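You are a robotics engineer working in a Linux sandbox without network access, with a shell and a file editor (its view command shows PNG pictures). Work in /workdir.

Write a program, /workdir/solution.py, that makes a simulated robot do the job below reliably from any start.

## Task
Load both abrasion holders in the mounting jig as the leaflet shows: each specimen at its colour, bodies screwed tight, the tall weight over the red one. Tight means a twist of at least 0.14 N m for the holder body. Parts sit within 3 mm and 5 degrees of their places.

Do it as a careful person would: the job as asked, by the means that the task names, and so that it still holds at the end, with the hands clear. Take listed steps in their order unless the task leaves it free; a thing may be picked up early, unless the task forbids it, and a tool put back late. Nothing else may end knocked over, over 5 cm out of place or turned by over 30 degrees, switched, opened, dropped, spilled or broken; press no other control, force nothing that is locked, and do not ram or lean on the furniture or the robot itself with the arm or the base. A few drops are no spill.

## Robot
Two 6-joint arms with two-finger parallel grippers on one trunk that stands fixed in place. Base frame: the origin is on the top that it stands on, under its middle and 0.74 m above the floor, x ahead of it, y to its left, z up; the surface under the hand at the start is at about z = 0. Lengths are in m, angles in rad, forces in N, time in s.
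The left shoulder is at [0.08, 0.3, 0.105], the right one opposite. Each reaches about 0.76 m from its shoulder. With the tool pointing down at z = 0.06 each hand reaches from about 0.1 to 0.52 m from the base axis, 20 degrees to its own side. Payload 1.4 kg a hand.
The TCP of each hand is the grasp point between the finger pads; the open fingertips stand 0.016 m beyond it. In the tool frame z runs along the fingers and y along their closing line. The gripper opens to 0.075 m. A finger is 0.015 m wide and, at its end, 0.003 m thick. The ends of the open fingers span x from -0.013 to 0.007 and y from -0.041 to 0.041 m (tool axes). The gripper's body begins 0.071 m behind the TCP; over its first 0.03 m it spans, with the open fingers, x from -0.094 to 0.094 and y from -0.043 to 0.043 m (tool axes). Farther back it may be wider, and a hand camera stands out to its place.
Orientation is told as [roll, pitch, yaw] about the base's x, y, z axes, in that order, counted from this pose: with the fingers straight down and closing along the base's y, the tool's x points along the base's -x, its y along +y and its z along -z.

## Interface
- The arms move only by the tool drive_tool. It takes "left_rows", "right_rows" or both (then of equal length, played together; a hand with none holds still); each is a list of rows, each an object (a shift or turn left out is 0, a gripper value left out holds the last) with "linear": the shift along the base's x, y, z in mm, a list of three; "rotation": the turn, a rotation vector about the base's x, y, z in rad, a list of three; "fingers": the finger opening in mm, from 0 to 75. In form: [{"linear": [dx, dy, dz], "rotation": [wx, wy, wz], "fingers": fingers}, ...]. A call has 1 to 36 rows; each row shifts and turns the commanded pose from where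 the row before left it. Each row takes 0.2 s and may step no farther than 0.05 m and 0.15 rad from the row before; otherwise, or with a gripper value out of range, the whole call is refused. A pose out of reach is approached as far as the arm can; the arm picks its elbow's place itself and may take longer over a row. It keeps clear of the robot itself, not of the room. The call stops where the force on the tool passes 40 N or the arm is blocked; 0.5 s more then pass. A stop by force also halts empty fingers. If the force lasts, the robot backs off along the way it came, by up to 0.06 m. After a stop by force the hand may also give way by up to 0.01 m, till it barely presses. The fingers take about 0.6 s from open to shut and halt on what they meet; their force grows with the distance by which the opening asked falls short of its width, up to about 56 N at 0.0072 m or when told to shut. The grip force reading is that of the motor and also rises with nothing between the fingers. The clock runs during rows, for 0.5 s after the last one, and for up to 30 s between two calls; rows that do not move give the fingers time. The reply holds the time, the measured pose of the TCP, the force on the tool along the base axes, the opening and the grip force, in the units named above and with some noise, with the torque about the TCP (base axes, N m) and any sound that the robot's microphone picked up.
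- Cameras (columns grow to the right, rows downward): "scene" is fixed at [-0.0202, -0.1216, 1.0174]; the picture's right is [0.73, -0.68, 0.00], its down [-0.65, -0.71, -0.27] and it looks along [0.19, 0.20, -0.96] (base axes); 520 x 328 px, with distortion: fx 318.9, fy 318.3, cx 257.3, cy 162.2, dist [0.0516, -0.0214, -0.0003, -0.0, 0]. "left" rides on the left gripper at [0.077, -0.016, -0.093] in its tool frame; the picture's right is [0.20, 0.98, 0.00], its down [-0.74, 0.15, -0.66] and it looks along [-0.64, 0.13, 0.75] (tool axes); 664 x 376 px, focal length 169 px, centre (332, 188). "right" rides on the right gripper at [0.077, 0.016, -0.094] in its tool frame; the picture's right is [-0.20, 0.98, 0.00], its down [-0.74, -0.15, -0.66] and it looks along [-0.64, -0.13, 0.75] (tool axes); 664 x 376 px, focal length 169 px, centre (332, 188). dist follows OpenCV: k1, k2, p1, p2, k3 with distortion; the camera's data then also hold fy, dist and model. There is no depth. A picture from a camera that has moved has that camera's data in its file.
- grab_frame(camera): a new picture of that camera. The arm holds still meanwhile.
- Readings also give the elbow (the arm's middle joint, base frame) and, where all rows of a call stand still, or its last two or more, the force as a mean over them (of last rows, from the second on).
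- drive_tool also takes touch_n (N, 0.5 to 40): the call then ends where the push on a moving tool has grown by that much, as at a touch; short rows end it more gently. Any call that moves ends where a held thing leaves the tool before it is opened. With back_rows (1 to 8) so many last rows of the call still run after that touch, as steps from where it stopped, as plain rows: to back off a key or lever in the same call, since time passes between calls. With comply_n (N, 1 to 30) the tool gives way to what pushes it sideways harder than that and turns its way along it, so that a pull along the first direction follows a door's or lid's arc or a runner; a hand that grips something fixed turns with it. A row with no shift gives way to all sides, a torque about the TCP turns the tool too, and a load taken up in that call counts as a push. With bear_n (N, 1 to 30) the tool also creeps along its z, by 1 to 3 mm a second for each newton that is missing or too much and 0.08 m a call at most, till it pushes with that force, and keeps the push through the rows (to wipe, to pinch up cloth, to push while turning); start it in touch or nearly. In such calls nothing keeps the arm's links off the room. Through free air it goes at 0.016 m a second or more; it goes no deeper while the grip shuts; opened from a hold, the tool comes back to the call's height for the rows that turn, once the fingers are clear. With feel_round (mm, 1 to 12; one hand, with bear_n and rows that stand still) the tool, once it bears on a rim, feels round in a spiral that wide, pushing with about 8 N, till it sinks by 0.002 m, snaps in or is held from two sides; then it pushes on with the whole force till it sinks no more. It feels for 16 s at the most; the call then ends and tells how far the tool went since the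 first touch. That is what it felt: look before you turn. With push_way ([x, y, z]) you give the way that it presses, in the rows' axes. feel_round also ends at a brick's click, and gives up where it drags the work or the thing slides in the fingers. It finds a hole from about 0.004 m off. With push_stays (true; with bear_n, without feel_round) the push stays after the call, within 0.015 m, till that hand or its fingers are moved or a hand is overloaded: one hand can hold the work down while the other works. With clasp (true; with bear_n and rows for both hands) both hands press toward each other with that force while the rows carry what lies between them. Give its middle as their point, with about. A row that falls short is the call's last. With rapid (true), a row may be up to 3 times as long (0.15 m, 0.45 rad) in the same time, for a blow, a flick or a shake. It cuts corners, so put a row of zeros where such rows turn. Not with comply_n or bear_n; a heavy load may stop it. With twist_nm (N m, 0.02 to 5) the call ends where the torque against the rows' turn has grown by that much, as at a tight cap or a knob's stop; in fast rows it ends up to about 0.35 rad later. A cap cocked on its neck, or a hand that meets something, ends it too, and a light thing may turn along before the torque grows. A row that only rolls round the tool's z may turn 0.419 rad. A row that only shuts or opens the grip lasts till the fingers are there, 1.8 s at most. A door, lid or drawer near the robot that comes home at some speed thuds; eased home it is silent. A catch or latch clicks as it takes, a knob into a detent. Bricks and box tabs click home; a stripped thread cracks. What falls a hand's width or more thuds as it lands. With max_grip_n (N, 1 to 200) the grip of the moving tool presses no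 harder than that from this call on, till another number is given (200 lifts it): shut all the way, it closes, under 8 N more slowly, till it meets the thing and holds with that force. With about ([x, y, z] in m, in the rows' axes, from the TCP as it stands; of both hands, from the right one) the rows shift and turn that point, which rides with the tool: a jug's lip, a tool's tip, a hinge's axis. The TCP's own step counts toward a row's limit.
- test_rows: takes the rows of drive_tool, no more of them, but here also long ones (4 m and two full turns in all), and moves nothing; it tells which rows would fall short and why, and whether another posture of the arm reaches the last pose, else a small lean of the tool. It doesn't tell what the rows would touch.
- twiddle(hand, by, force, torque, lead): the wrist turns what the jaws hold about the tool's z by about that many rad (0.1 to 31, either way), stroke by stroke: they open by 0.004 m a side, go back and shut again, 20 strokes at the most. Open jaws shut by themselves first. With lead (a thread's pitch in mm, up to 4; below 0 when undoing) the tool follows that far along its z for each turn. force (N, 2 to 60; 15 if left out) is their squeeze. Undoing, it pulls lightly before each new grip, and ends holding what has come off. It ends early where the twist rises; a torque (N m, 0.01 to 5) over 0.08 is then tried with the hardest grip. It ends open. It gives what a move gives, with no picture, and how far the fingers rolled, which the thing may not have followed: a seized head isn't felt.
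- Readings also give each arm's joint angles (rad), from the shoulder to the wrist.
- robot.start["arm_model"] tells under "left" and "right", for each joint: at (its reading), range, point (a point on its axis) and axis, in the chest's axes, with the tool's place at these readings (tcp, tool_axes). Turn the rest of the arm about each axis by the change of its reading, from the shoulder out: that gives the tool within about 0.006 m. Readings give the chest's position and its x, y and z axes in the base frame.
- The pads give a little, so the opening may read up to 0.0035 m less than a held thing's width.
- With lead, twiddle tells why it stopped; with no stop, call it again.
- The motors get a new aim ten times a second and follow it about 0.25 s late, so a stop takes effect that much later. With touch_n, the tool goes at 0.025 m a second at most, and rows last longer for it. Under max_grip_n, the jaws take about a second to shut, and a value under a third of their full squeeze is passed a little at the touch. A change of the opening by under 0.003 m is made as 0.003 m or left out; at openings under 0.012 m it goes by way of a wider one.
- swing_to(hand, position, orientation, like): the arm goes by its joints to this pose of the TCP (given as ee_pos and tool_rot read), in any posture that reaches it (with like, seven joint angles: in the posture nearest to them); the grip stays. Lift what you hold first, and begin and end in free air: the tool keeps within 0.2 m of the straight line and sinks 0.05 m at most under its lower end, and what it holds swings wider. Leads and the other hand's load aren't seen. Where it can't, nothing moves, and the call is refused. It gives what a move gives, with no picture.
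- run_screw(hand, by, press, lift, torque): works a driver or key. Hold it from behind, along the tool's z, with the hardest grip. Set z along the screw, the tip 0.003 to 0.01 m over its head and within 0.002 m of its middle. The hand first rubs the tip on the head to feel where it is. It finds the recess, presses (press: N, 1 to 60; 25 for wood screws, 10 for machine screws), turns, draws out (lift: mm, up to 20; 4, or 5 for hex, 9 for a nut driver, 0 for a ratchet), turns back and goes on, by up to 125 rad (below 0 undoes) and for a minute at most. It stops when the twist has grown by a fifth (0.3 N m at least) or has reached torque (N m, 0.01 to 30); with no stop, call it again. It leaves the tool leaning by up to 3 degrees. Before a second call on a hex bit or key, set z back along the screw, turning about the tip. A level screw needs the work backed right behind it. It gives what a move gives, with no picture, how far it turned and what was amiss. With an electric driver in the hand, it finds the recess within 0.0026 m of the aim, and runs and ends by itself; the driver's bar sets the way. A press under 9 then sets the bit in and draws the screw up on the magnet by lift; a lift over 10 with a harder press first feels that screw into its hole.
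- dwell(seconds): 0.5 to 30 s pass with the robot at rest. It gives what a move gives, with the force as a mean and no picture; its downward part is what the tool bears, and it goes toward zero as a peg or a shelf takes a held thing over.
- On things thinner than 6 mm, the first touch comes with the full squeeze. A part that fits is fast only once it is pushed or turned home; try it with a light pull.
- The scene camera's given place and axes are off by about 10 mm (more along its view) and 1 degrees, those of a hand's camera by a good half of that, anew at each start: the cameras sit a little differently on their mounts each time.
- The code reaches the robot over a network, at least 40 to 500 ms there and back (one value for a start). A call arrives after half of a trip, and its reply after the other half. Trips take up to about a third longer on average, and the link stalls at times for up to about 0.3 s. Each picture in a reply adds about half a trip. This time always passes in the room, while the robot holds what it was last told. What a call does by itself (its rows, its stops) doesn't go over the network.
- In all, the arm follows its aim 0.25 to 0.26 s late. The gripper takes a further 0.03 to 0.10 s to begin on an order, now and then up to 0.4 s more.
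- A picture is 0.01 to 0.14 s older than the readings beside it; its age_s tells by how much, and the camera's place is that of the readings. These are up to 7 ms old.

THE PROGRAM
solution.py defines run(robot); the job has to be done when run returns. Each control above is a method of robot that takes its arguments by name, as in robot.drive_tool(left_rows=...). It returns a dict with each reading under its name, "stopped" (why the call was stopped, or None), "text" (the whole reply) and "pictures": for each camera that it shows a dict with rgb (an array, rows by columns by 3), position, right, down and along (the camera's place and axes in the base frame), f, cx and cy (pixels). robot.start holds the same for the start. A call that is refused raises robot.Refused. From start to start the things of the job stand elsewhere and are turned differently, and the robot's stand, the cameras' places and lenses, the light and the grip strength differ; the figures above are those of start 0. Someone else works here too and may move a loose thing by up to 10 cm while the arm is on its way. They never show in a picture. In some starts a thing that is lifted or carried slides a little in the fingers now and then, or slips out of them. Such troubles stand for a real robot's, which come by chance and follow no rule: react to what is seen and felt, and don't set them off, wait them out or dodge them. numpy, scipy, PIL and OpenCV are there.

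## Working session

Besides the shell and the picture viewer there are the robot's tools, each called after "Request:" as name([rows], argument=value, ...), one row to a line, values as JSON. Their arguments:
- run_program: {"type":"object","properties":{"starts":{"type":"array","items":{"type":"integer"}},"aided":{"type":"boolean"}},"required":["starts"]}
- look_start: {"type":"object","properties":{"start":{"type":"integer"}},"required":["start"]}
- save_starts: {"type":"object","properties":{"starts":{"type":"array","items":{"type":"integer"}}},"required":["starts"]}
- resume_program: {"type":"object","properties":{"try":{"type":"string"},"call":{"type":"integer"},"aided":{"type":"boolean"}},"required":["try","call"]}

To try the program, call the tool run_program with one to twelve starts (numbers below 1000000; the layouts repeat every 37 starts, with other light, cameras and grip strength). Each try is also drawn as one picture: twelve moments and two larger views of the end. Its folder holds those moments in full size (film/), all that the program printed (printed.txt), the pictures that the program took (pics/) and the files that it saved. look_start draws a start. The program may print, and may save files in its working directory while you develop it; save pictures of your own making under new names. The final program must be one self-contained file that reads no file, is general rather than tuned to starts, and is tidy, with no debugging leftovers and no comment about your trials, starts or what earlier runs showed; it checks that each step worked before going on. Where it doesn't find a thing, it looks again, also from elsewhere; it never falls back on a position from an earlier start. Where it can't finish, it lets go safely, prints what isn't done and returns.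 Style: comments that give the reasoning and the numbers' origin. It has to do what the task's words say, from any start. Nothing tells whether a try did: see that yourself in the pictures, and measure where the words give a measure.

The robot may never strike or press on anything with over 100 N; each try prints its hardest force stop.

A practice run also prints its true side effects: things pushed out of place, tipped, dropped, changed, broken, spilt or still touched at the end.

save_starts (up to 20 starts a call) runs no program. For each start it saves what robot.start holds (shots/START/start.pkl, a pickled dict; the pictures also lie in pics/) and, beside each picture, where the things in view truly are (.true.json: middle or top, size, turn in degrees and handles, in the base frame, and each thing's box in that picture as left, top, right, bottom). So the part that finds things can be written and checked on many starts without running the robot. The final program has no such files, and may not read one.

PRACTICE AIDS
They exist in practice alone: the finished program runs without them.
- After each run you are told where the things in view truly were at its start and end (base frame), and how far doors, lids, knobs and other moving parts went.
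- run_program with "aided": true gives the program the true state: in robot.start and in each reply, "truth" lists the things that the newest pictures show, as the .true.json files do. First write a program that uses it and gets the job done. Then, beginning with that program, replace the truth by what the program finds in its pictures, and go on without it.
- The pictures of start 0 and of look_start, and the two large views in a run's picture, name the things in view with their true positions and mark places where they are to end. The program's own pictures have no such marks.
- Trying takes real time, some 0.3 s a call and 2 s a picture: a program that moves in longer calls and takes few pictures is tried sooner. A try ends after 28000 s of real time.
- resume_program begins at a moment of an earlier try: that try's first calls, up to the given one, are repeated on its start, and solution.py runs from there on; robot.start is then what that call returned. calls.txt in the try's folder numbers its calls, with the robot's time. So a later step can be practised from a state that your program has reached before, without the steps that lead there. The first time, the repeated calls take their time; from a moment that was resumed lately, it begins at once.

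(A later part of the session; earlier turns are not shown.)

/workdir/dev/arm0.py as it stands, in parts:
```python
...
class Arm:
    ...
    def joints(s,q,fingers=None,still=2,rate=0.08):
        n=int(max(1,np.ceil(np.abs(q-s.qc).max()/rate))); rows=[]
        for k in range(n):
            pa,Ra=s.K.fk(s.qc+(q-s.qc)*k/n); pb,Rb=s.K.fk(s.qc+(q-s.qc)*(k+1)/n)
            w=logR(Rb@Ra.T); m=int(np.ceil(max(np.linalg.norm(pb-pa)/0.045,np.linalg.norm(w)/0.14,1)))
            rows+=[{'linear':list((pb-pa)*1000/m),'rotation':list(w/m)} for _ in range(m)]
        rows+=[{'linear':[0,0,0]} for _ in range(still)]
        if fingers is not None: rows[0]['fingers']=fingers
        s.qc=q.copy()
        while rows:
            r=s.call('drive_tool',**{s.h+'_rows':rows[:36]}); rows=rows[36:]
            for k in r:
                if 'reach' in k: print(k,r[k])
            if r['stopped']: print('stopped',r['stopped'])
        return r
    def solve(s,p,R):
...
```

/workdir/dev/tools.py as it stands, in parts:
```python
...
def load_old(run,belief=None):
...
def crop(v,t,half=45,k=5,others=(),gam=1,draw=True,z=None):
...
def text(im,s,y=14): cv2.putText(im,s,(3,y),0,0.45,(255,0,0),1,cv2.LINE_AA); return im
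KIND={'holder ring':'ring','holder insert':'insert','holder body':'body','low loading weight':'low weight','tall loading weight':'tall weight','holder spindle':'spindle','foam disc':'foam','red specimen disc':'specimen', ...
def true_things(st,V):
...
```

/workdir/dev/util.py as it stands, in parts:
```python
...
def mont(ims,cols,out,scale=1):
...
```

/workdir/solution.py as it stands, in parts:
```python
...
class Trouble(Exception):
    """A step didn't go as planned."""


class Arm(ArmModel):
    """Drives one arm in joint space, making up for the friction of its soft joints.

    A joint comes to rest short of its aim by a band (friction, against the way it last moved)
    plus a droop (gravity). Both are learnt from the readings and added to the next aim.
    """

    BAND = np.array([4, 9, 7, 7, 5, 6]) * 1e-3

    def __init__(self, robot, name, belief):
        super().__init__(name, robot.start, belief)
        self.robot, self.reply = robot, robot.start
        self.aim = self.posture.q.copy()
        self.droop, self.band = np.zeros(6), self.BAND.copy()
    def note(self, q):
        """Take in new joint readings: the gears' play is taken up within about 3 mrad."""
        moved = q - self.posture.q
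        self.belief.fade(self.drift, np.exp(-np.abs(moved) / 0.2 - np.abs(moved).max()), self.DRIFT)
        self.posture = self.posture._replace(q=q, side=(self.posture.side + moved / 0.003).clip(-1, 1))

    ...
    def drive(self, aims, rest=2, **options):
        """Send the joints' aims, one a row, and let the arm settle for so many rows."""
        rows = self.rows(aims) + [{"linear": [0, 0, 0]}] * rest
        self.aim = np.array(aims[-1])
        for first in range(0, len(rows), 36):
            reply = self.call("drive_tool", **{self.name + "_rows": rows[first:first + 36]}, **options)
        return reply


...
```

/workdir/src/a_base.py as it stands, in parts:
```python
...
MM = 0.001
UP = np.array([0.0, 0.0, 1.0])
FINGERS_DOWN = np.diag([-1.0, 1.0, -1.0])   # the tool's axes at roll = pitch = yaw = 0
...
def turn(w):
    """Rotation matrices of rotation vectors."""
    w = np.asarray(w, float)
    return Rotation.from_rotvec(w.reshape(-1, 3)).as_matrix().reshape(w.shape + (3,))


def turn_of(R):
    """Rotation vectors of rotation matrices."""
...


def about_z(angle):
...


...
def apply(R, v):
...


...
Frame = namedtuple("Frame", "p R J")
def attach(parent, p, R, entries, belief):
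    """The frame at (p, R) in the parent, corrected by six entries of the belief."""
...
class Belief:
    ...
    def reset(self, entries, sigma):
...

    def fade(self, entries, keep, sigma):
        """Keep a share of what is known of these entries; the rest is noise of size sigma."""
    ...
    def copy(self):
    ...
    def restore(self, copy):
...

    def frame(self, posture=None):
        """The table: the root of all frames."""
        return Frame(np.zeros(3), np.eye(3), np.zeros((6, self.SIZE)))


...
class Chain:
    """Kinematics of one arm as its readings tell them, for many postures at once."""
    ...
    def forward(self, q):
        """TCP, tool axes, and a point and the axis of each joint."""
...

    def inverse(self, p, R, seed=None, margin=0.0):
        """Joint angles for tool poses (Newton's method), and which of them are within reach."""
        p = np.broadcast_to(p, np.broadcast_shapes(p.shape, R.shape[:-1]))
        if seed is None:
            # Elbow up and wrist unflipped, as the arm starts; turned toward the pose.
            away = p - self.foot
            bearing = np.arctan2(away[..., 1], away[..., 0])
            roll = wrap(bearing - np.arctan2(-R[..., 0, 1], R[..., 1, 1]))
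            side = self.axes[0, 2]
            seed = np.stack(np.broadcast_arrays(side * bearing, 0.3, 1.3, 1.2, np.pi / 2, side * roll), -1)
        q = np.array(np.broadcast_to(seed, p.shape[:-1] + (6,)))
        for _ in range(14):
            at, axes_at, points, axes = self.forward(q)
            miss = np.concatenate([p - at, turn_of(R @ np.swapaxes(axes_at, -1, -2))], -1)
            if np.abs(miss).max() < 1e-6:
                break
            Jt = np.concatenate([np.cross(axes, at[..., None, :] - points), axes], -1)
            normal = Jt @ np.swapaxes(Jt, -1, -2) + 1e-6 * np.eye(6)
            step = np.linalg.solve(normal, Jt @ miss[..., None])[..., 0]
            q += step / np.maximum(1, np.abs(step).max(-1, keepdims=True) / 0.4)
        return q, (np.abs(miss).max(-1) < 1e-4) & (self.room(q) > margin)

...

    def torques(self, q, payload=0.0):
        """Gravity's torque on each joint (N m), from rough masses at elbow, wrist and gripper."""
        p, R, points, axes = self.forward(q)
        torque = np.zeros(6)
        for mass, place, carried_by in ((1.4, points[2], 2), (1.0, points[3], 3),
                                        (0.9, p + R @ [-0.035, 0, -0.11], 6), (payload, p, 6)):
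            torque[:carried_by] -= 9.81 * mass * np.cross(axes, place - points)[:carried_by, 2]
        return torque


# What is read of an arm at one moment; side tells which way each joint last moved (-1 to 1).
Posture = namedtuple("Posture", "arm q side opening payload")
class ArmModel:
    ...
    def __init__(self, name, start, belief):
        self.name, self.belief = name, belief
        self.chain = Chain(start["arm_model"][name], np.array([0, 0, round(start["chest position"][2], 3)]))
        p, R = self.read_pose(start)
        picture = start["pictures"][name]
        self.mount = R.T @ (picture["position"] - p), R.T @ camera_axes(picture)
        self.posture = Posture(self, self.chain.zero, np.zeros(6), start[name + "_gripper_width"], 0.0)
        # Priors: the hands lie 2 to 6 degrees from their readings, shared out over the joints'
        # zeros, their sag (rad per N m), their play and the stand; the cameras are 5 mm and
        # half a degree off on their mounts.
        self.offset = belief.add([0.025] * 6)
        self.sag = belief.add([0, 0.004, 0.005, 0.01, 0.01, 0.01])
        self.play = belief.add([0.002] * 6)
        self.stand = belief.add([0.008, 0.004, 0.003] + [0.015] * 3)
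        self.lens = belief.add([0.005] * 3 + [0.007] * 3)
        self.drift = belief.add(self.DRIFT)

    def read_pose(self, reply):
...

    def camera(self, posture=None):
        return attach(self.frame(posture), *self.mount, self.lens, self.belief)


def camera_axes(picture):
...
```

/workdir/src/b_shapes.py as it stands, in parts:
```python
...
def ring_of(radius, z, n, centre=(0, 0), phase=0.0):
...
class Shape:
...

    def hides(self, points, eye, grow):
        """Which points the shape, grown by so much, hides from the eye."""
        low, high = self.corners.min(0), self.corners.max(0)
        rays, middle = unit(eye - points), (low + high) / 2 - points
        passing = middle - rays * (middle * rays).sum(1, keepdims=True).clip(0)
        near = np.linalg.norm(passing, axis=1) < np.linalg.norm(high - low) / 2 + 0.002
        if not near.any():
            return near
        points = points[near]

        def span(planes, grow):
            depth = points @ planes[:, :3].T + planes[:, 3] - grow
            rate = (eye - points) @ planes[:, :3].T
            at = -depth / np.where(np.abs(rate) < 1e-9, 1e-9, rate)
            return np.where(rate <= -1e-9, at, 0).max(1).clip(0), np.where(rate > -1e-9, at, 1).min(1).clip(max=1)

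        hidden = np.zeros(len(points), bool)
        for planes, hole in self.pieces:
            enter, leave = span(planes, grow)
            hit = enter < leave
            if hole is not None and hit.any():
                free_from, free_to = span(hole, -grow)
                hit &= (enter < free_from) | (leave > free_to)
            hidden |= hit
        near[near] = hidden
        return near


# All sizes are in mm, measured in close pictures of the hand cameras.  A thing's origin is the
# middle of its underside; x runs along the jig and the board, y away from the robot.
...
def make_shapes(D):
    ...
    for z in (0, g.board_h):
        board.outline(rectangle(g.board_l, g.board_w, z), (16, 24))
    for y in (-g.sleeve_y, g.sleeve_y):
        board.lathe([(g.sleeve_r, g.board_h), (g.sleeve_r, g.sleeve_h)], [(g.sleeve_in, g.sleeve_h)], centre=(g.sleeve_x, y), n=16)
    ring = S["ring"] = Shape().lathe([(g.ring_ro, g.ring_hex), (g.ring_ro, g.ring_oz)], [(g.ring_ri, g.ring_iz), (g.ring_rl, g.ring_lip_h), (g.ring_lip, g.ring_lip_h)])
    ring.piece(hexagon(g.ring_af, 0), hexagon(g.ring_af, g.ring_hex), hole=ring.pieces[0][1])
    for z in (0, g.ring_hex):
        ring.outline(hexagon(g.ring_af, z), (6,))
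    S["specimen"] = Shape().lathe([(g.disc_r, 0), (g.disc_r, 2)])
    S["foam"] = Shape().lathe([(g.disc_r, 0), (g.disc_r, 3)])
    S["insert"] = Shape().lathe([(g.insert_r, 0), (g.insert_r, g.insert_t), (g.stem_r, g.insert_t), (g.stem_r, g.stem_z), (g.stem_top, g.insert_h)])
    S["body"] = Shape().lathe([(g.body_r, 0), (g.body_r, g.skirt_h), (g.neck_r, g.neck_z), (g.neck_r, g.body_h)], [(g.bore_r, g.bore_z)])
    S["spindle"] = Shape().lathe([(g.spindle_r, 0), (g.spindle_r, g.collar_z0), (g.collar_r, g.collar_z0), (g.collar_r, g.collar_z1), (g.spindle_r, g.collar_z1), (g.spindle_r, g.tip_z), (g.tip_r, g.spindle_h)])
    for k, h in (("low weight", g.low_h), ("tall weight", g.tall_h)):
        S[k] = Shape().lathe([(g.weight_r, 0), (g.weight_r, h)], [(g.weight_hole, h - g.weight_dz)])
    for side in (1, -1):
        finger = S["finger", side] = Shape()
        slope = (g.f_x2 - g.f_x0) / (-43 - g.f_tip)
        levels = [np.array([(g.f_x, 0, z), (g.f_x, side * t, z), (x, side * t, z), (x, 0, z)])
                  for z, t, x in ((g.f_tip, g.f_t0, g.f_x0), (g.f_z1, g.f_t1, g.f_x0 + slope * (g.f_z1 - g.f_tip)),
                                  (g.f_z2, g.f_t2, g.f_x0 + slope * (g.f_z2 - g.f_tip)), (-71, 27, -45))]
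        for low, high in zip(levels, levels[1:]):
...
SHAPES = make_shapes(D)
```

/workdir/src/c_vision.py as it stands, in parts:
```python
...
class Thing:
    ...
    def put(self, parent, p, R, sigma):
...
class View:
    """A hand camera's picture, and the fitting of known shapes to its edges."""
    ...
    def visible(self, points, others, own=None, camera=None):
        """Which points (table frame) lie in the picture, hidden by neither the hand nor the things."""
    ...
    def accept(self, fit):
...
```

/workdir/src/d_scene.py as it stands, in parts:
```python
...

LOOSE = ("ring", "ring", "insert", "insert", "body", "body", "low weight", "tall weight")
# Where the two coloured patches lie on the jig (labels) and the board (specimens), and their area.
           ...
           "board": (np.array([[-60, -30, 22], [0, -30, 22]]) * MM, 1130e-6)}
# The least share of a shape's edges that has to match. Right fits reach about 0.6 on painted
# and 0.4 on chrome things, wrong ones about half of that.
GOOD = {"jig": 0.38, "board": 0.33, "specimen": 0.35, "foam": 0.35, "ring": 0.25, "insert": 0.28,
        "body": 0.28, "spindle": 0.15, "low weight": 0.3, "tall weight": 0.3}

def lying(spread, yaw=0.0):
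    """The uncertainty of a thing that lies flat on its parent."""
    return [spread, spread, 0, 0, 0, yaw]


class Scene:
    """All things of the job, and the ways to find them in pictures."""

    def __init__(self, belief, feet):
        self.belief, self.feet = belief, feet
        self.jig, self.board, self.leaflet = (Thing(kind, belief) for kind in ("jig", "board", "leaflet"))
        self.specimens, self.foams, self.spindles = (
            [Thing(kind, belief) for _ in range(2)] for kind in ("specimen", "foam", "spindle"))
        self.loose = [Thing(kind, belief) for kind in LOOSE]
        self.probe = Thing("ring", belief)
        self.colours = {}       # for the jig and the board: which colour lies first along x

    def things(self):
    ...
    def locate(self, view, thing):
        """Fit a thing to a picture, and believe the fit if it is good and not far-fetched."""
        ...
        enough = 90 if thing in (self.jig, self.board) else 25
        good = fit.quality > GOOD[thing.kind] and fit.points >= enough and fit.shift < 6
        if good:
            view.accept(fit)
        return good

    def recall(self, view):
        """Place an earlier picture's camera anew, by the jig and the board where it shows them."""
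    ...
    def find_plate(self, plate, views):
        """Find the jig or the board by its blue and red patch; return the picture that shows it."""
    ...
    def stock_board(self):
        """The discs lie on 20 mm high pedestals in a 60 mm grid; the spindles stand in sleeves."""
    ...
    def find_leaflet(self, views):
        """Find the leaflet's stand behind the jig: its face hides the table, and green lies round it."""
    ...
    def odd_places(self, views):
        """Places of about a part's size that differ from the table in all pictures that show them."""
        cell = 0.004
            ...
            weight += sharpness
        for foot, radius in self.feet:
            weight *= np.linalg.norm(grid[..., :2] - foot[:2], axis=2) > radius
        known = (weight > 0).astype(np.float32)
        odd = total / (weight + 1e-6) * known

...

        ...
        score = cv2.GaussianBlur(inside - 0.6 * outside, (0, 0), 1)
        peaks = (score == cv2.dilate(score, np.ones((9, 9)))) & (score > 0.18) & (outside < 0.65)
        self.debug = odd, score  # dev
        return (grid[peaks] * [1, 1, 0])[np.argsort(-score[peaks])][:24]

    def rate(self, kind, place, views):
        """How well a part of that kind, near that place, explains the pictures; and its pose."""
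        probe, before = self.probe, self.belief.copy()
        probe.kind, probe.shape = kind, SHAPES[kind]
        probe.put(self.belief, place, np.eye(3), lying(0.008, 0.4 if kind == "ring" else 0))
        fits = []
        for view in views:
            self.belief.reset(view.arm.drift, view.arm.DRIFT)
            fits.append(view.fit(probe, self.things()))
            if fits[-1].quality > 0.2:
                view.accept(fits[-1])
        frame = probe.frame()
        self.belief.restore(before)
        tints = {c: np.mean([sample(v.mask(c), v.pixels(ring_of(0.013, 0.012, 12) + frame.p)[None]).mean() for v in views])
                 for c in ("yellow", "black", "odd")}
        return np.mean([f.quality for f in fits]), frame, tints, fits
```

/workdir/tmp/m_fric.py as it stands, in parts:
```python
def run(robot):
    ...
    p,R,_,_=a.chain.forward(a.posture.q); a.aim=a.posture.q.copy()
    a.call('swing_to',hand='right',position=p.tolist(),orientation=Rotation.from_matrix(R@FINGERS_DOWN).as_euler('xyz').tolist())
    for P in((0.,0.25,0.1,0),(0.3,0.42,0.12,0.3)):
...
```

View /workdir/tmp/a.png

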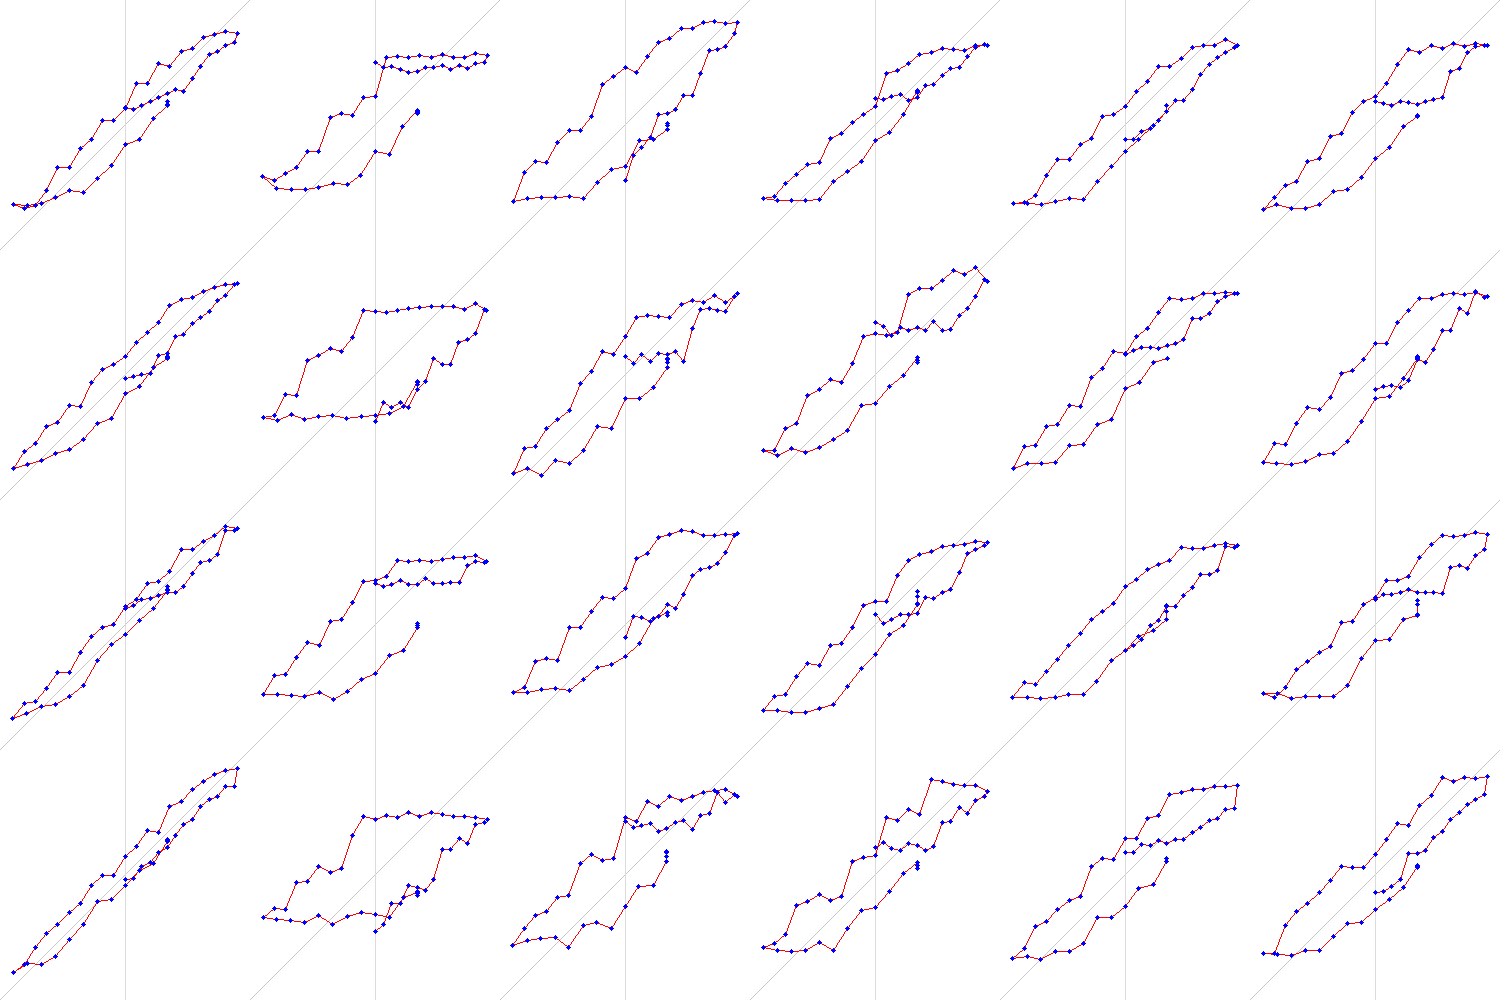

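```bash
cd /workdir
python - <<'E'
s=open('src/a_base.py').read()
i=s.index('    def torques(self');j=s.index('# What is read of an arm')
s=s[:i]+'''    def torques(self, q, payload=0.0):
        """Gravity's torque on each joint (N m), from rough masses at elbow, wrist and gripper."""
        p, R, points, axes = self.forward(q)
        torque = np.zeros(q.shape)
        for mass, place, carried_by in ((1.4, points[..., 2, :], 2), (1.0, points[..., 3, :], 3),
                                        (0.9, p + R @ [-0.035, 0, -0.11], 6), (payload, p, 6)):
            torque[..., :carried_by] -= 9.81 * mass * np.cross(axes, place[..., None, :] - points)[..., :carried_by, 2]
        return torque


'''+s[j:]
i=s.index('    def frame(self, posture=None):\n        """The tool\'s true');j=s.index('    def camera(self')
s=s[:i]+'''    def errors(self, posture):
        """The entries of the belief that add to the joints' readings, each with its factor."""
        return ((self.offset, 1), (self.sag, self.chain.torques(posture.q, posture.payload)),
                (self.play, -posture.side), (self.drift, 1))

    def bend(self, posture):
        return sum(self.belief.x[entries] * factor for entries, factor in self.errors(posture))

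    def footing(self):
        return attach(self.belief.frame(), self.chain.foot, np.eye(3), self.stand, self.belief)

    def truly(self, posture):
        """Like Chain.forward, but with all that is known of the arm's errors."""
        stand, foot = self.footing(), self.chain.foot
        p, R, points, axes = self.chain.forward(posture.q + self.bend(posture))
        return stand.p + (p - foot) @ stand.R.T, stand.R @ R, stand.p + (points - foot) @ stand.R.T, axes @ stand.R.T

    def reach(self, p, R, seed=None):
        """The readings at which the tool truly has these poses, and the room left to the limits."""
        stand = self.footing()
        bent, solved = self.chain.inverse((p - stand.p) @ stand.R + self.chain.foot, stand.R.T @ R, seed)
        q = bent
        for _ in range(2):
            q = bent - self.bend(self.posture._replace(q=q))
        return q, np.where(solved, self.chain.room(q), -1)

    def frame(self, posture=None):
        """The tool's true frame, now or in an earlier posture."""
        if posture is None or posture.arm is not self:
            posture = self.posture
        p, R, points, axes = self.truly(posture)
        J = self.footing().J
        for entries, factor in self.errors(posture):
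            J[:, entries] = np.vstack([np.cross(points, axes).T, axes.T]) * factor
        return Frame(p, R, J)

'''+s[j:]
s=s.replace("def inverse(self, p, R, seed=None, margin=0.0):","def inverse(self, p, R, seed=None):").replace("return q, (np.abs(miss).max(-1) < 1e-4) & (self.room(q) > margin)","return q, np.abs(miss).max(-1) < 1e-4").replace("and which of them are within reach","and which of them could be solved")
open('src/a_base.py','w').write(s)
s=open('src/b_shapes.py').read()
s=s.replace('''    def hides(self, points''','''    def distance(self, points):
        """How far the points are from the shape, at least."""
        return np.min([(points @ planes[:, :3].T + planes[:, 3]).max(-1) for planes, _ in self.pieces], 0)

    def hides(self, points''')
open('src/b_shapes.py','w').write(s)
E
cat > src/e_arm.py <<'E'
from d_scene import *  # dev


# ---------------------------------------------------------------------------- moving an arm

class Trouble(Exception):
    """A step didn't go as planned."""


class Arm(ArmModel):
    """Drives one arm in joint space, making up for the friction of its soft joints.

    A joint comes to rest short of its aim by a band (friction, against the way it last moved)
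    plus a droop (gravity). Both are learnt from the readings and added to the next aim.
    """

    # From ramps of the aim against the readings: half the width of each joint's dead band, and
    # how far from the wanted place a joint may stick after it has broken loose.
    BAND = np.array([5, 13, 10, 7, 7, 9]) * 1e-3
    SLIP = np.array([2, 5, 3.5, 2, 1.7, 2.5]) * 1e-3
    STIFFNESS = np.array([80, 80, 80, 10, 10, 10.0])     # N m per rad

    def __init__(self, robot, name, belief):
        super().__init__(name, robot.start, belief)
        self.robot, self.reply = robot, robot.start
        self.aim = self.posture.q.copy()
        self.droop, self.band = np.zeros(6), self.BAND.copy()
        self.held = None

    def note(self, q):
        """Take in new joint readings: the gears' play is taken up within about 3 mrad."""
        moved = q - self.posture.q
        self.belief.fade(self.drift, np.exp(-np.abs(moved) / 0.2 - np.abs(moved).max()), self.DRIFT)
        self.posture = self.posture._replace(q=q, side=(self.posture.side + moved / 0.003).clip(-1, 1))

    def call(self, control, **arguments):
        self.reply = getattr(self.robot, control)(**arguments)
        # The tool's pose is read more steadily than the joints, so these are reckoned from it.
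        self.note(self.chain.inverse(*self.read_pose(self.reply), self.posture.q)[0])
        self.posture = self.posture._replace(opening=self.reply[self.name + "_gripper_width"])
        return self.reply

    def look(self):
        picture = self.robot.grab_frame(camera=self.name)["pictures"][self.name]
        R = camera_axes(picture) @ self.mount[1].T
        self.note(self.chain.inverse(picture["position"] - R @ self.mount[0], R, self.posture.q)[0])
        return View(picture, self.posture)

    def drive(self, aims, rest=2, fingers=None, **options):
        """Send the joints' aims, one a row, and let the arm settle for so many rows."""
        aims = np.clip(aims, self.chain.limits[:, 0] + 0.005, self.chain.limits[:, 1] - 0.005)
        p, R, _, _ = self.chain.forward(np.vstack([self.aim, aims]))
        rows = []
        for shift, w in zip(np.diff(p, axis=0), turn_of(R[1:] @ np.swapaxes(R[:-1], 1, 2))):
            parts = int(max(np.linalg.norm(shift) / 0.049, np.linalg.norm(w) / 0.149)) + 1     # a row's limits
            rows += [{"linear": (shift / MM / parts).tolist(), "rotation": (w / parts).tolist()} for _ in range(parts)]
        rows += [{"linear": [0, 0, 0]} for _ in range(rest)]
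        if fingers is not None:
            rows[0]["fingers"] = float(np.clip(fingers / MM, 0, 75))
        self.aim = aims[-1].copy()
        for first in range(0, len(rows), 36):
            reply = self.call("drive_tool", **{self.name + "_rows": rows[first:first + 36]}, **options)
            short = [key for key in reply if "out of reach" in key]
            if reply["stopped"] or short:
                # The robot has dropped the rest of the rows and now aims at about where it is.
                self.aim = self.posture.q.copy()
                raise Trouble(f"the {self.name} arm was stopped: {reply['stopped'] or reply[short[0]]}")

    def synchronise(self):
        """Rows are steps from the robot's last aim; an absolute move in free air tells that aim."""
        p, R, _, _ = self.chain.forward(self.posture.q)
        self.aim = self.posture.q.copy()
        angles = Rotation.from_matrix(R @ FINGERS_DOWN).as_euler("xyz")
        self.call("swing_to", hand=self.name, position=p.tolist(), orientation=angles.tolist())

    def lead(self, q):
        """By how much the aim has to lead the joints to carry the load, friction aside."""
        load = self.chain.torques(q, self.posture.payload) - self.chain.torques(q)
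        return self.droop - load / self.STIFFNESS

    def move(self, path, pace=1.0, rest=2, free=True, **options):
        """Go through the postures of a path. Only in free air can the lags be learnt."""
        start, aims = self.posture.q, []
        lag, way = self.aim - start - self.lead(start), np.zeros(6)
        for goal in path:
            p, R, _, _ = self.chain.forward(np.linspace(start, goal, 9))
            size = max(np.linalg.norm(np.diff(p, axis=0), axis=1).max() / 0.03,
                       np.linalg.norm(turn_of(R[1:] @ np.swapaxes(R[:-1], 1, 2)), axis=1).max() / 0.11)
            way = np.sign(goal - start) * (np.abs(goal - start) > 4e-4)
            lag = np.where(way, self.band * way, lag)
            steps = np.linspace(start, goal, int(8 * size / pace) + 2)[1:]
            aims += list(steps + self.lead(steps) + lag)
            start = goal
        before = self.posture.q
        self.drive(aims, rest, **options)
        if free:
            miss = (start - self.posture.q) * np.abs(way)
            if np.abs(start - before).max() > 0.06:     # another posture: mostly the droop is new
                self.droop += 0.5 * miss
                self.band += 0.1 * miss * way
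            else:
                stuck = np.abs(self.posture.q - before) < 0.3 * np.abs(start - before)
                miss = np.where(stuck, way * np.maximum(np.abs(miss), 0.003), miss)
                self.droop += 0.35 * miss
                self.band += 0.35 * miss * way
            self.band = self.band.clip(0.3 * self.BAND, 2.2 * self.BAND)

    def line(self, p, R):
        """Postures along the straight line from the tool's true pose to this one."""
        tool = self.frame()
        share = np.linspace(0, 1, int(np.linalg.norm(p - tool.p) / 0.02) + 2)[1:, None]
        path, room = self.reach(tool.p + share * (p - tool.p), turn(share * turn_of(R @ tool.R.T)) @ tool.R, self.posture.q)
        if room.min() < 0:
            raise Trouble(f"the {self.name} arm can't reach there")
        return path

    def dip(self, q, depth):
        """The posture in which the shoulder alone has lowered the tool by that much."""
        p, _, points, axes = self.chain.forward(q)
        return q + np.eye(6)[1] * depth / -np.cross(axes[1], p - points[1])[2]

    def settle(self, p, R, point, within, gap=0.0, tries=9):
        """Bring the tool to a pose, or to where a dip by gap will take it there.

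        The tolerances (sideways, height, lean, yaw) hold at the given point. As every joint that
        breaks loose adds an error of its own, only the most promising set of joints is moved.
        Returns whether the tool stood within the tolerances already, and whether it does now.
        """
        sets = np.array([[(k >> j) & 1 for j in range(6)] for k in range(1, 64)], bool)
        for attempt in range(tries + 1):
            goal, room = self.reach(p, R, self.posture.q)
            if room < 0:
                raise Trouble(f"the {self.name} arm can't reach there")
            _, _, points, axes = self.truly(self.posture._replace(q=goal))
            M = np.vstack([np.cross(axes, point - points).T, axes.T])
            if gap:
                # The shoulder's arc is exact, so a miss along it costs nothing but height.
                M[[0, 1, 3, 4, 5]] -= np.outer(M[[0, 1, 3, 4, 5], 1], M[2] / M[2, 1])
            M /= np.array(within)[[0, 0, 1, 2, 2, 3], None]
            miss = M @ (self.dip(goal, -gap) - self.posture.q)
            good = max(np.hypot(*miss[:2]), abs(miss[2]), np.hypot(*miss[3:5]), abs(miss[5])) < 1
            print("      settle", self.name, np.round(miss * np.array(within)[[0, 0, 1, 2, 2, 3]] * 1000, 1))  # dev
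            if good or attempt == tries:
                return good and attempt == 0, good
            A = M * sets[:, None]
            steps = np.linalg.solve(np.swapaxes(A, 1, 2) @ A + 1e-3 * np.eye(6), (miss @ A)[..., None])[..., 0]
            cost = ((steps @ M.T - miss) ** 2).sum(1) + 0.5 * ((A * self.SLIP) ** 2).sum((1, 2))
            self.move([self.posture.q + steps[cost.argmin()]], rest=3)

    def relax(self):
        """Take the push off whatever the tool touches, without moving it."""
        self.drive([self.posture.q + self.lead(self.posture.q)], rest=1)

    def fingers(self, opening, force=200):
        self.drive([self.aim], rest=3, fingers=opening, max_grip_n=force)

    def balls(self, q, opening, load=None):
        """Middles and radii of balls that cover hand, arm and load in these postures."""
        p, R, points, _ = self.truly(self.posture._replace(q=q))
        hand = [(x, side * (opening / MM + thick) / 2, z, thick / 2) for side in (1, -1)
                for z, thick, far, n in ((14.6, 2.8, -6, 3), (8, 4, -11, 3), (0, 5.5, -17, 4), (-10, 7.4, -24, 4),
                                         (-22, 12, -32, 4), (-36, 18, -40, 3), (-54, 25, -45, 3))
                for x in np.linspace(6.5 - thick / 2, far + thick / 2, n)]
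        hand += [(x, y, -90, 21) for x in (-73, -40, -7) for y in (-42, -14, 14, 42)]
        hand += [(-44, 0, -130, 42), (-44, 0, -170, 48), (40, 0, -108, 22), (*(self.mount[0] / MM + [5, 0, -8]), 24)]
        hand = np.array(hand) * MM
        if load is not None:
            hand = np.vstack([hand, np.c_[load, np.zeros(len(load))]])
        links = [points[..., a, :] + share * (points[..., a + 1, :] - points[..., a, :])
                 for a in (1, 2) for share in (0.2, 0.4, 0.6, 0.8, 1.0)]
        middles = np.concatenate([hand[:, :3] @ np.swapaxes(R, -1, -2) + p[..., None, :], np.stack(links, -2)], -2)
        return middles, np.r_[hand[:, 3], np.full(len(links), 0.048)]
E
cat > src/f_plan.py <<'E'
from e_arm import *  # dev


# ---------------------------------------------------------------------------- planning

# How each kind is held: its width there, the fingers' opening on the way in and out, the height
# of the fingertips over its underside (all mm), the squeeze (N), its mass (kg), and how far it
# is lifted straight up (mm).
Hold = namedtuple("Hold", "width wide narrow tips force mass lift")
HOLDS = {
    "ring": Hold(44.8, 62, 56, 9, 20, 0.05, 30),            # by its collar: the pocket takes the hexagon
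    "specimen": Hold(37.4, 50, 46, -3, 4, 0, 25),           # by its rim, which stands free
    "foam": Hold(37.4, 50, 46, -2.5, 4, 0, 25),
    "insert": Hold(14.7, 32, 24, 8, 20, 0.05, 30),          # by its stem
    "body": Hold(23.9, 42, 36, 31, 30, 0.1, 35),            # by its neck
    "spindle": Hold(17, 32, 28, 39, 25, 0.05, 35),          # by its collar
    "low weight": Hold(53.6, 72, 68, 5, 200, 0.33, 35),
    "tall weight": Hold(53.6, 72, 68, 9, 200, 0.52, 40),
}
TILTS = np.array([0, 0.12, 0.24, 0.36, 0.48, 0.6, 0.72])


def grip_for(kind, tilt, yaw=0.0):
    """The pose in the tool of a level part that is taken with the fingers leaning by tilt."""
    R = (turn([0, -tilt, 0]) @ FINGERS_DOWN).T @ about_z(yaw)
    # The part's axis runs through the middle of the fingers' ends, which are 12 mm wide and
    # 16 mm beyond the TCP; tilted, it keeps toward their lower corner, where they reach deepest.
    return np.array([0.002 * np.sin(tilt), 0, 0.016]) - R @ UP * HOLDS[kind].tips * MM, R


def tool_pose(grip, p, R):
    """Where the tool has to be for the part that it holds to have the pose (p, R)."""
    tool = R @ np.swapaxes(grip[1], -1, -2)
    return p - apply(tool, grip[0]), tool


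class Planner:
    """Chooses postures and paths that keep clear of the things, the mast and the other arm."""

    def __init__(self, scene, arms):
        self.scene, self.arms = scene, arms

    def clearance(self, arm, q, opening, ignore=(), load=None):
        middles, radii = arm.balls(q, opening, load)
        gaps = middles[..., 2] - radii
        mast = np.hypot(middles[..., 0], middles[..., 1]) - radii
        gaps = np.minimum(gaps, np.minimum(mast - 0.04, np.maximum(mast - 0.06, gaps - 0.06)))
        for other in self.arms:
            # The arms' feet are 0.1 m high; of the arm's own foot only the hand has to keep clear.
            foot = np.linalg.norm(middles[..., :2] - other.chain.foot[:2], axis=-1) - 0.055
            foot = np.maximum(foot, middles[..., 2] - 0.15) - radii
            gaps = np.minimum(gaps, np.where((other is arm) & (radii > 0.045), 1, foot))
            if other is not arm:
                theirs, sizes = other.balls(other.posture.q, 0.075)
                for middle, size in zip(theirs[sizes > 0.023], sizes[sizes > 0.023]):
                    gaps = np.minimum(gaps, np.linalg.norm(middles - middle, axis=-1) - radii - size - 0.03)
        for thing in self.scene.things():
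            if thing not in ignore and thing.parent not in self.arms:
                frame = thing.frame()
                local = (middles - frame.p) @ frame.R
                beyond = np.maximum(thing.shape.corners.min(0) - local, local - thing.shape.corners.max(0))
                near = beyond.max(-1) - radii < 0.04
                # The leaflet is found by its colour alone, to about 8 mm.
                doubt = 0.008 if thing is self.scene.leaflet else 0
                gap = thing.shape.distance(local[near]) - np.broadcast_to(radii, near.shape)[near] - doubt
                gaps[near] = np.minimum(gaps[near], gap)
        return gaps.min(-1)

    def stances(self, arm, kind, grip, p, R, rise, opening, ignore):
        """For each grip the cost of the best way to stand over a place, and the part's axes then.

        The tool has to get straight down by rise to the pose (p, R) of the part, which may be
        turned by any angle that its symmetry allows.
        """
        count = 6 if kind == "ring" else 24
        turned = R @ about_z(np.arange(count) * 2 * np.pi / count)
        at, tool = tool_pose((grip[0][:, None], grip[1][:, None]), p, turned)
        heights = np.array([0, 0.3, 0.65, 1])[:, None, None, None] * rise * UP
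        q, room = arm.reach(at + heights, tool)
        room = room.min(0)
        able = room > 0.05
        cost = np.full(able.shape, np.inf)
        if able.any():
            q = q[:, able]
            gap = self.clearance(arm, q, opening, ignore).min(0)
            lean = np.arccos(np.clip(-tool[..., 2, 2], -1, 1))[able]
            # Wanted: 15 mm of room, joints off their limits, an arm that isn't stretched (the
            # elbow's angle is 0 then), upright fingers and a wrist that is little rolled.
            cost[able] = np.where(gap > 0.002, 3 * (1 - gap / 0.015).clip(0) ** 2 + 2 * (1 - room[able] / 0.2).clip(0) ** 2
                                  + 2 * (0.8 - q[0, :, 2]).clip(0) + 2 * lean ** 2 + 0.2 * q[0, :, 5] ** 2, np.inf)
        return cost.min(1), turned[cost.argmin(1)]

    def hub(self, arm, bearing, radius=0.2, z=0.23, tilt=0.3):
        """A posture with the hand drawn in, well above all parts; bearing counts outward."""
        heading = about_z(bearing * np.sign(arm.chain.foot[1]))
        return arm.chain.inverse(arm.chain.foot + heading @ [radius, 0, z], heading @ turn([0, -tilt, 0]) @ FINGERS_DOWN)[0]

    def route(self, arm, goal, opening, load=None):
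        """A path in joint space: straight if that is clear, else raised or drawn in on the way."""
        def ways_out(q):
            hub = np.r_[q[0], self.hub(arm, 0)[1:5], q[5]]
            raised = [q - np.eye(6)[1] * angle for angle in (0, 0.1, 0.22, 0.4)]
            return np.array(raised + [r + share * (hub - r) for r in raised[::2] for share in (0.3, 0.6)] + [hub])

        def gaps(a, b):
            steps = int(np.abs(b - a)[..., :5].max() / 0.04) + 3
            return self.clearance(arm, np.linspace(a, b, min(steps, 30)), opening, load=load)

        start = arm.posture.q
        first, last = ways_out(start), ways_out(goal)
        leave, arrive = gaps(start, first), gaps(goal, last)
        # The ends may be as close as they are; between them the lag of the joints asks for 20 mm.
        short = [(np.minimum(g[0], 0.02) - g.min(0)).clip(0) for g in (leave, arrive)]
        between = gaps(*np.broadcast_arrays(first[:, None], last[None])).min(0)
        length = (np.abs(first - start).max(1)[:, None] + np.abs(first[:, None] - last).max(2) + np.abs(last - goal).max(1))
        cost = 300 * (short[0][:, None] + short[1] + (0.02 - between).clip(0)) + length
        i, j = np.unravel_index(cost.argmin(), cost.shape)
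        if between[i, j] < min(0.004, leave[0, 0], arrive[0, 0]) - 1e-4:
            raise Trouble(f"the {arm.name} arm has no free way there")
        return [q for q, needed in ((first[i], i), (last[j], j), (goal, True)) if needed]
E
python - <<'E'
s=open('/workdir/src/d_scene.py').read()
i=s.index("        for foot, radius in self.feet:");j=s.index("        known = (weight > 0)")
s=s[:i]+'''        # The mast's foot, the arms' base plates and the leaflet's rim are no parts.
        weight *= (np.hypot(grid[..., 0], grid[..., 1]) > 0.075) & (grid[..., 0] > 0)
        for arm in self.arms:
            weight *= (np.abs(grid - arm.footing().p)[..., :2] > [0.045, 0.11]).any(2)
        if self.leaflet.parent:
            leaflet = self.leaflet.frame()
            weight *= self.leaflet.shape.distance((grid - leaflet.p) @ leaflet.R) > 0.012
'''+s[j:]
s=s.replace("def __init__(self, belief, feet):\n        self.belief, self.feet = belief, feet","def __init__(self, belief, arms):\n        self.belief, self.arms = belief, arms")
s=s.replace("& (score > 0.18) & (outside < 0.65)","& (score > 0.2) & (outside < 0.5)")
s=s.replace("        self.debug = odd, score  # dev\n","")
i=s.index("    def rate(self")
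s=s[:i]+'''    def rate(self, kind, place, views):
        """How well a part of that kind near that place explains the pictures (1 is usual), and its frame."""
        probe, before = self.probe, self.belief.copy()
        probe.kind, probe.shape = kind, SHAPES[kind]
        probe.put(self.belief, place, np.eye(3), lying(0.009, 0.4 if kind == "ring" else 0))
        qualities = []
        for view in views:
            if view.posture is not view.arm.posture:
                self.belief.reset(view.arm.drift, view.arm.DRIFT)
            fit = view.fit(probe, self.things())
            qualities.append(fit.quality / USUAL[kind])
            if qualities[-1] > 0.5:
                view.accept(fit)
        frame = probe.frame()
        self.belief.restore(before)
        return np.mean(qualities), frame

    def find_parts(self, views):
        """Look for the loose parts that are still missing; each place goes to the kind that fits best."""
        finds = []
        for place in self.odd_places(views):
            showing = [v for v in views if v.visible(ring_of(0.025, 0.02, 8) + place, self.things()).sum() >= 6]
            showing.sort(key=lambda view: np.linalg.norm(view.camera().p - place))
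            if showing:
                rated = {kind: self.rate(kind, place, showing[:3]) for kind in dict.fromkeys(LOOSE)}
                kind = max(rated, key=lambda k: rated[k][0])
                finds.append((rated[kind][0], kind, rated[kind][1]))
        for rating, kind, frame in sorted(finds, key=lambda find: -find[0]):
            missing = [part for part in self.loose if part.kind == kind and not part.parent]
            apart = all(np.linalg.norm(part.frame().p - frame.p) > 0.035 for part in self.loose if part.parent)
            print("   find", kind, round(rating, 2), frame.p.round(3), bool(missing and apart))  # dev
            if rating > 0.65 and missing and apart:
                missing[0].put(self.belief, frame.p, frame.R, lying(0.004, 0.25 if kind == "ring" else 0))
'''
i=s.index("# The least share");j=s.index("def lying")
s=s[:i]+'''# The share of a shape's edges that usually matches in a right fit; wrong fits reach half of it.
USUAL = {"jig": 0.6, "board": 0.52, "specimen": 0.6, "foam": 0.6, "ring": 0.4, "insert": 0.48,
         "body": 0.5, "spindle": 0.27, "low weight": 0.62, "tall weight": 0.62}


'''+s[j:]
s=s.replace("fit.quality > GOOD[thing.kind] and","fit.quality > 0.62 * USUAL[thing.kind] and")
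s=s.replace("""        if good:
            view.accept(fit)""","""        if good:
            view.accept(fit)
        if fit.points and VERBOSE: print("      fit", thing.kind, "%.2f %d %.1f" % fit[:3], good)  # dev""").replace('LOOSE = (','VERBOSE = False  # dev\nLOOSE = (')
open('/workdir/src/d_scene.py','w').write(s)
E
cat > tmp/t.py <<'E'
import sys,glob; sys.path.insert(0,'dev')
from tools import *
from f_plan import *
import tools
class R: pass
out={}
for run in sorted(glob.glob('runs/008_*')):
    t0=time.time()
    def mk(h,st,B): r=R(); r.start=st; return Arm(r,h,B)
    tools.ArmModel=mk
    st,B,arms,V=load_old(run); T=true_things(st,V)
    S=Scene(B,list(arms.values()))
    for a in arms.values():
        W=[v for v in V if v.arm is a]
        for v in W[:3]:
            for f in v.hand[:2]:
                r=v.fit(f)
                if r.quality>0.4: v.accept(r)
        f=S.find_plate(S.jig,W)
        if f is None: print('no jig',a.name); V=[v for v in V if v.arm is not a]; continue
        W.sort(key=lambda v:np.abs(v.posture.q-f.posture.q).sum())
        for v in W: S.recall(v)
    f=S.find_plate(S.board,V)
    if f: S.stock_board()
    n=np.sum([S.recall(v) for v in V],0); sc=S.find_leaflet(V)
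    import io,contextlib; buf=io.StringIO()
    with contextlib.redirect_stdout(buf): S.find_parts(V)
    tb=[t for t in T if t['name']=='specimen board'][0]; off=(S.board.frame().p-tb['centre'])[:2]
    print(run,'%.0fs'%(time.time()-t0),[(p.kind[:4],p.parent and int(1000*min(np.linalg.norm(p.frame().p[:2]-off-t['centre'][:2]) for t in T if KIND.get(t['name'])==p.kind))) for p in S.loose],[l.split()[-5 if l.split()[-2]!=']' else -6] for l in buf.getvalue().splitlines()][:0],[float(l.split('[')[0].split()[-1]) for l in buf.getvalue().splitlines()][:11])
    out[run]=(st,B.x,[(t.kind,t.frame().p,t.frame().R) for t in S.things()])
pickle.dump(out,open('tmp/ref.pkl','wb'))
E
time python tmp/t.py
```

```text
runs/008_start0 16s [('ring', 5), ('ring', 4), ('inse', 10), ('inse', 7), ('body', 8), ('body', 4), ('low ', 9), ('tall', 8)] [] [1.1, 1.08, 1.08, 1.05, 1.02, 1.0, 0.95, 0.92, 0.76, 0.53, 0.47]
runs/008_start1 14s [('ring', 96), ('ring', 2), ('inse', 2), ('inse', 2), ('body', 3), ('body', 1), ('low ', 0), ('tall', 2)] [] [1.12, 1.11, 1.06, 1.01, 0.92, 0.91, 0.88, 0.83, 0.8, 0.79, 0.61]
runs/008_start11 11s [('ring', 2), ('ring', 171), ('inse', 1), ('inse', 1), ('body', 5), ('body', 3), ('low ', 3), ('tall', 2)] [] [1.15, 1.13, 1.04, 1.04, 1.02, 1.01, 0.99, 0.9, 0.85, 0.8, 0.78]
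runs/008_start15 16s [('ring', 116), ('ring', 7), ('inse', 8), ('inse', 4), ('body', 10), ('body', 7), ('low ', 8), ('tall', 11)] [] [1.24, 1.11, 1.1, 1.02, 0.98, 0.98, 0.98, 0.9, 0.79, 0.73, 0.57]
runs/008_start16 12s [('ring', 6), ('ring', 133), ('inse', 8), ('inse', 6), ('body', 10), ('body', 15), ('low ', 11), ('tall', 9)] [] [1.11, 1.1, 1.09, 1.06, 1.03, 0.99, 0.98, 0.96, 0.95, 0.84, 0.7]
runs/008_start21 17s [('ring', 157), ('ring', 5), ('inse', 14), ('inse', 10), ('body', 11), ('body', 13), ('low ', 10), ('tall', 17)] [] [1.1, 1.09, 1.08, 1.0, 0.99, 0.96, 0.95, 0.84, 0.7, 0.61, 0.56]
no jig right
runs/008_start23 13s [('ring', 9), ('ring', 147), ('inse', 3), ('inse', 2), ('body', 4), ('body', None), ('low ', 3), ('tall', 13)] [] [1.12, 1.04, 0.99, 0.94, 0.93, 0.93, 0.89, 0.83, 0.82, 0.74, 0.63]
runs/008_start24 15s [('ring', 3), ('ring', 176), ('inse', 1), ('inse', 4), ('body', 2), ('body', 5), ('low ', 4), ('tall', 4)] [] [1.32, 1.21, 1.11, 1.08, 1.04, 1.03, 0.98, 0.93, 0.72, 0.48, 0.43]
runs/008_start25 13s [('ring', 2), ('ring', 2), ('inse', 5), ('inse', 6), ('body', 8), ('body', 4), ('low ', 6), ('tall', 5)] [] [1.11, 1.08, 1.07, 1.04, 1.04, 0.96, 0.84, 0.83, 0.74, 0.7, 0.6]
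runs/008_start29 14s [('ring', 205), ('ring', 1), ('inse', 1), ('inse', 1), ('body', 1), ('body', 1), ('low ', 2), ('tall', 18)] [] [1.29, 1.19, 1.15, 1.1, 1.09, 1.08, 1.04, 1.03, 0.97, 0.97, 0.96]
runs/008_start35 13s [('ring', 123), ('ring', 10), ('inse', 15), ('inse', 9), ('body', 8), ('body', 8), ('low ', 13), ('tall', 16)] [] [1.14, 1.07, 1.03, 1.03, 0.96, 0.95, 0.95, 0.94, 0.83, 0.79, 0.66]
runs/008_start9 15s [('ring', 222), ('ring', 7), ('inse', 6), ('inse', 7), ('body', 14), ('body', 11), ('low ', 5), ('tall', 23)] [] [1.13, 1.12, 1.1, 1.0, 0.97, 0.96, 0.96, 0.87, 0.83, 0.74, 0.7]
real	2m50.972s
user	2m55.053s
sys	0m1.588s
```

```bash
cd /workdir; python - <<'E'
s=open('tmp/t.py').read()
s=s.replace("sorted(glob.glob('runs/008_*'))","['runs/008_start%d'%k for k in(1,15,21,29,9)]").replace("pickle.dump(out,open('tmp/ref.pkl','wb'))","mont(ims,5,'tmp/a.png')").replace("out={}","out={};ims=[]")
s=s.replace("    out[run]=","""    for p in S.loose[:2]:
        if min(np.linalg.norm(p.frame().p[:2]-off-t['centre'][:2]) for t in T if KIND.get(t['name'])==p.kind)>0.05:
            print(p.frame().p); W=[v for v in V if v.visible(ring_of(0.025,0.02,8)+p.frame().p,[t for t in S.things() if t is not p]).sum()>=6]; W.sort(key=lambda v:np.linalg.norm(v.camera().p-p.frame().p))
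            ims.append(text(crop(W[0],p,45,3),str(len(W))))
    out[run]=""")
open('tmp/t5.py','w').write(s)
E
python tmp/t5.py | grep '^\['
```

```text
[0.365 0.333 0.   ]Traceback (most recent call last):
  File "/workdir/tmp/t5.py", line 33, in <module>
    ims.append(text(crop(W[0],p,45,3),str(len(W))))
                         ~^^^
IndexError: list index out of range
```

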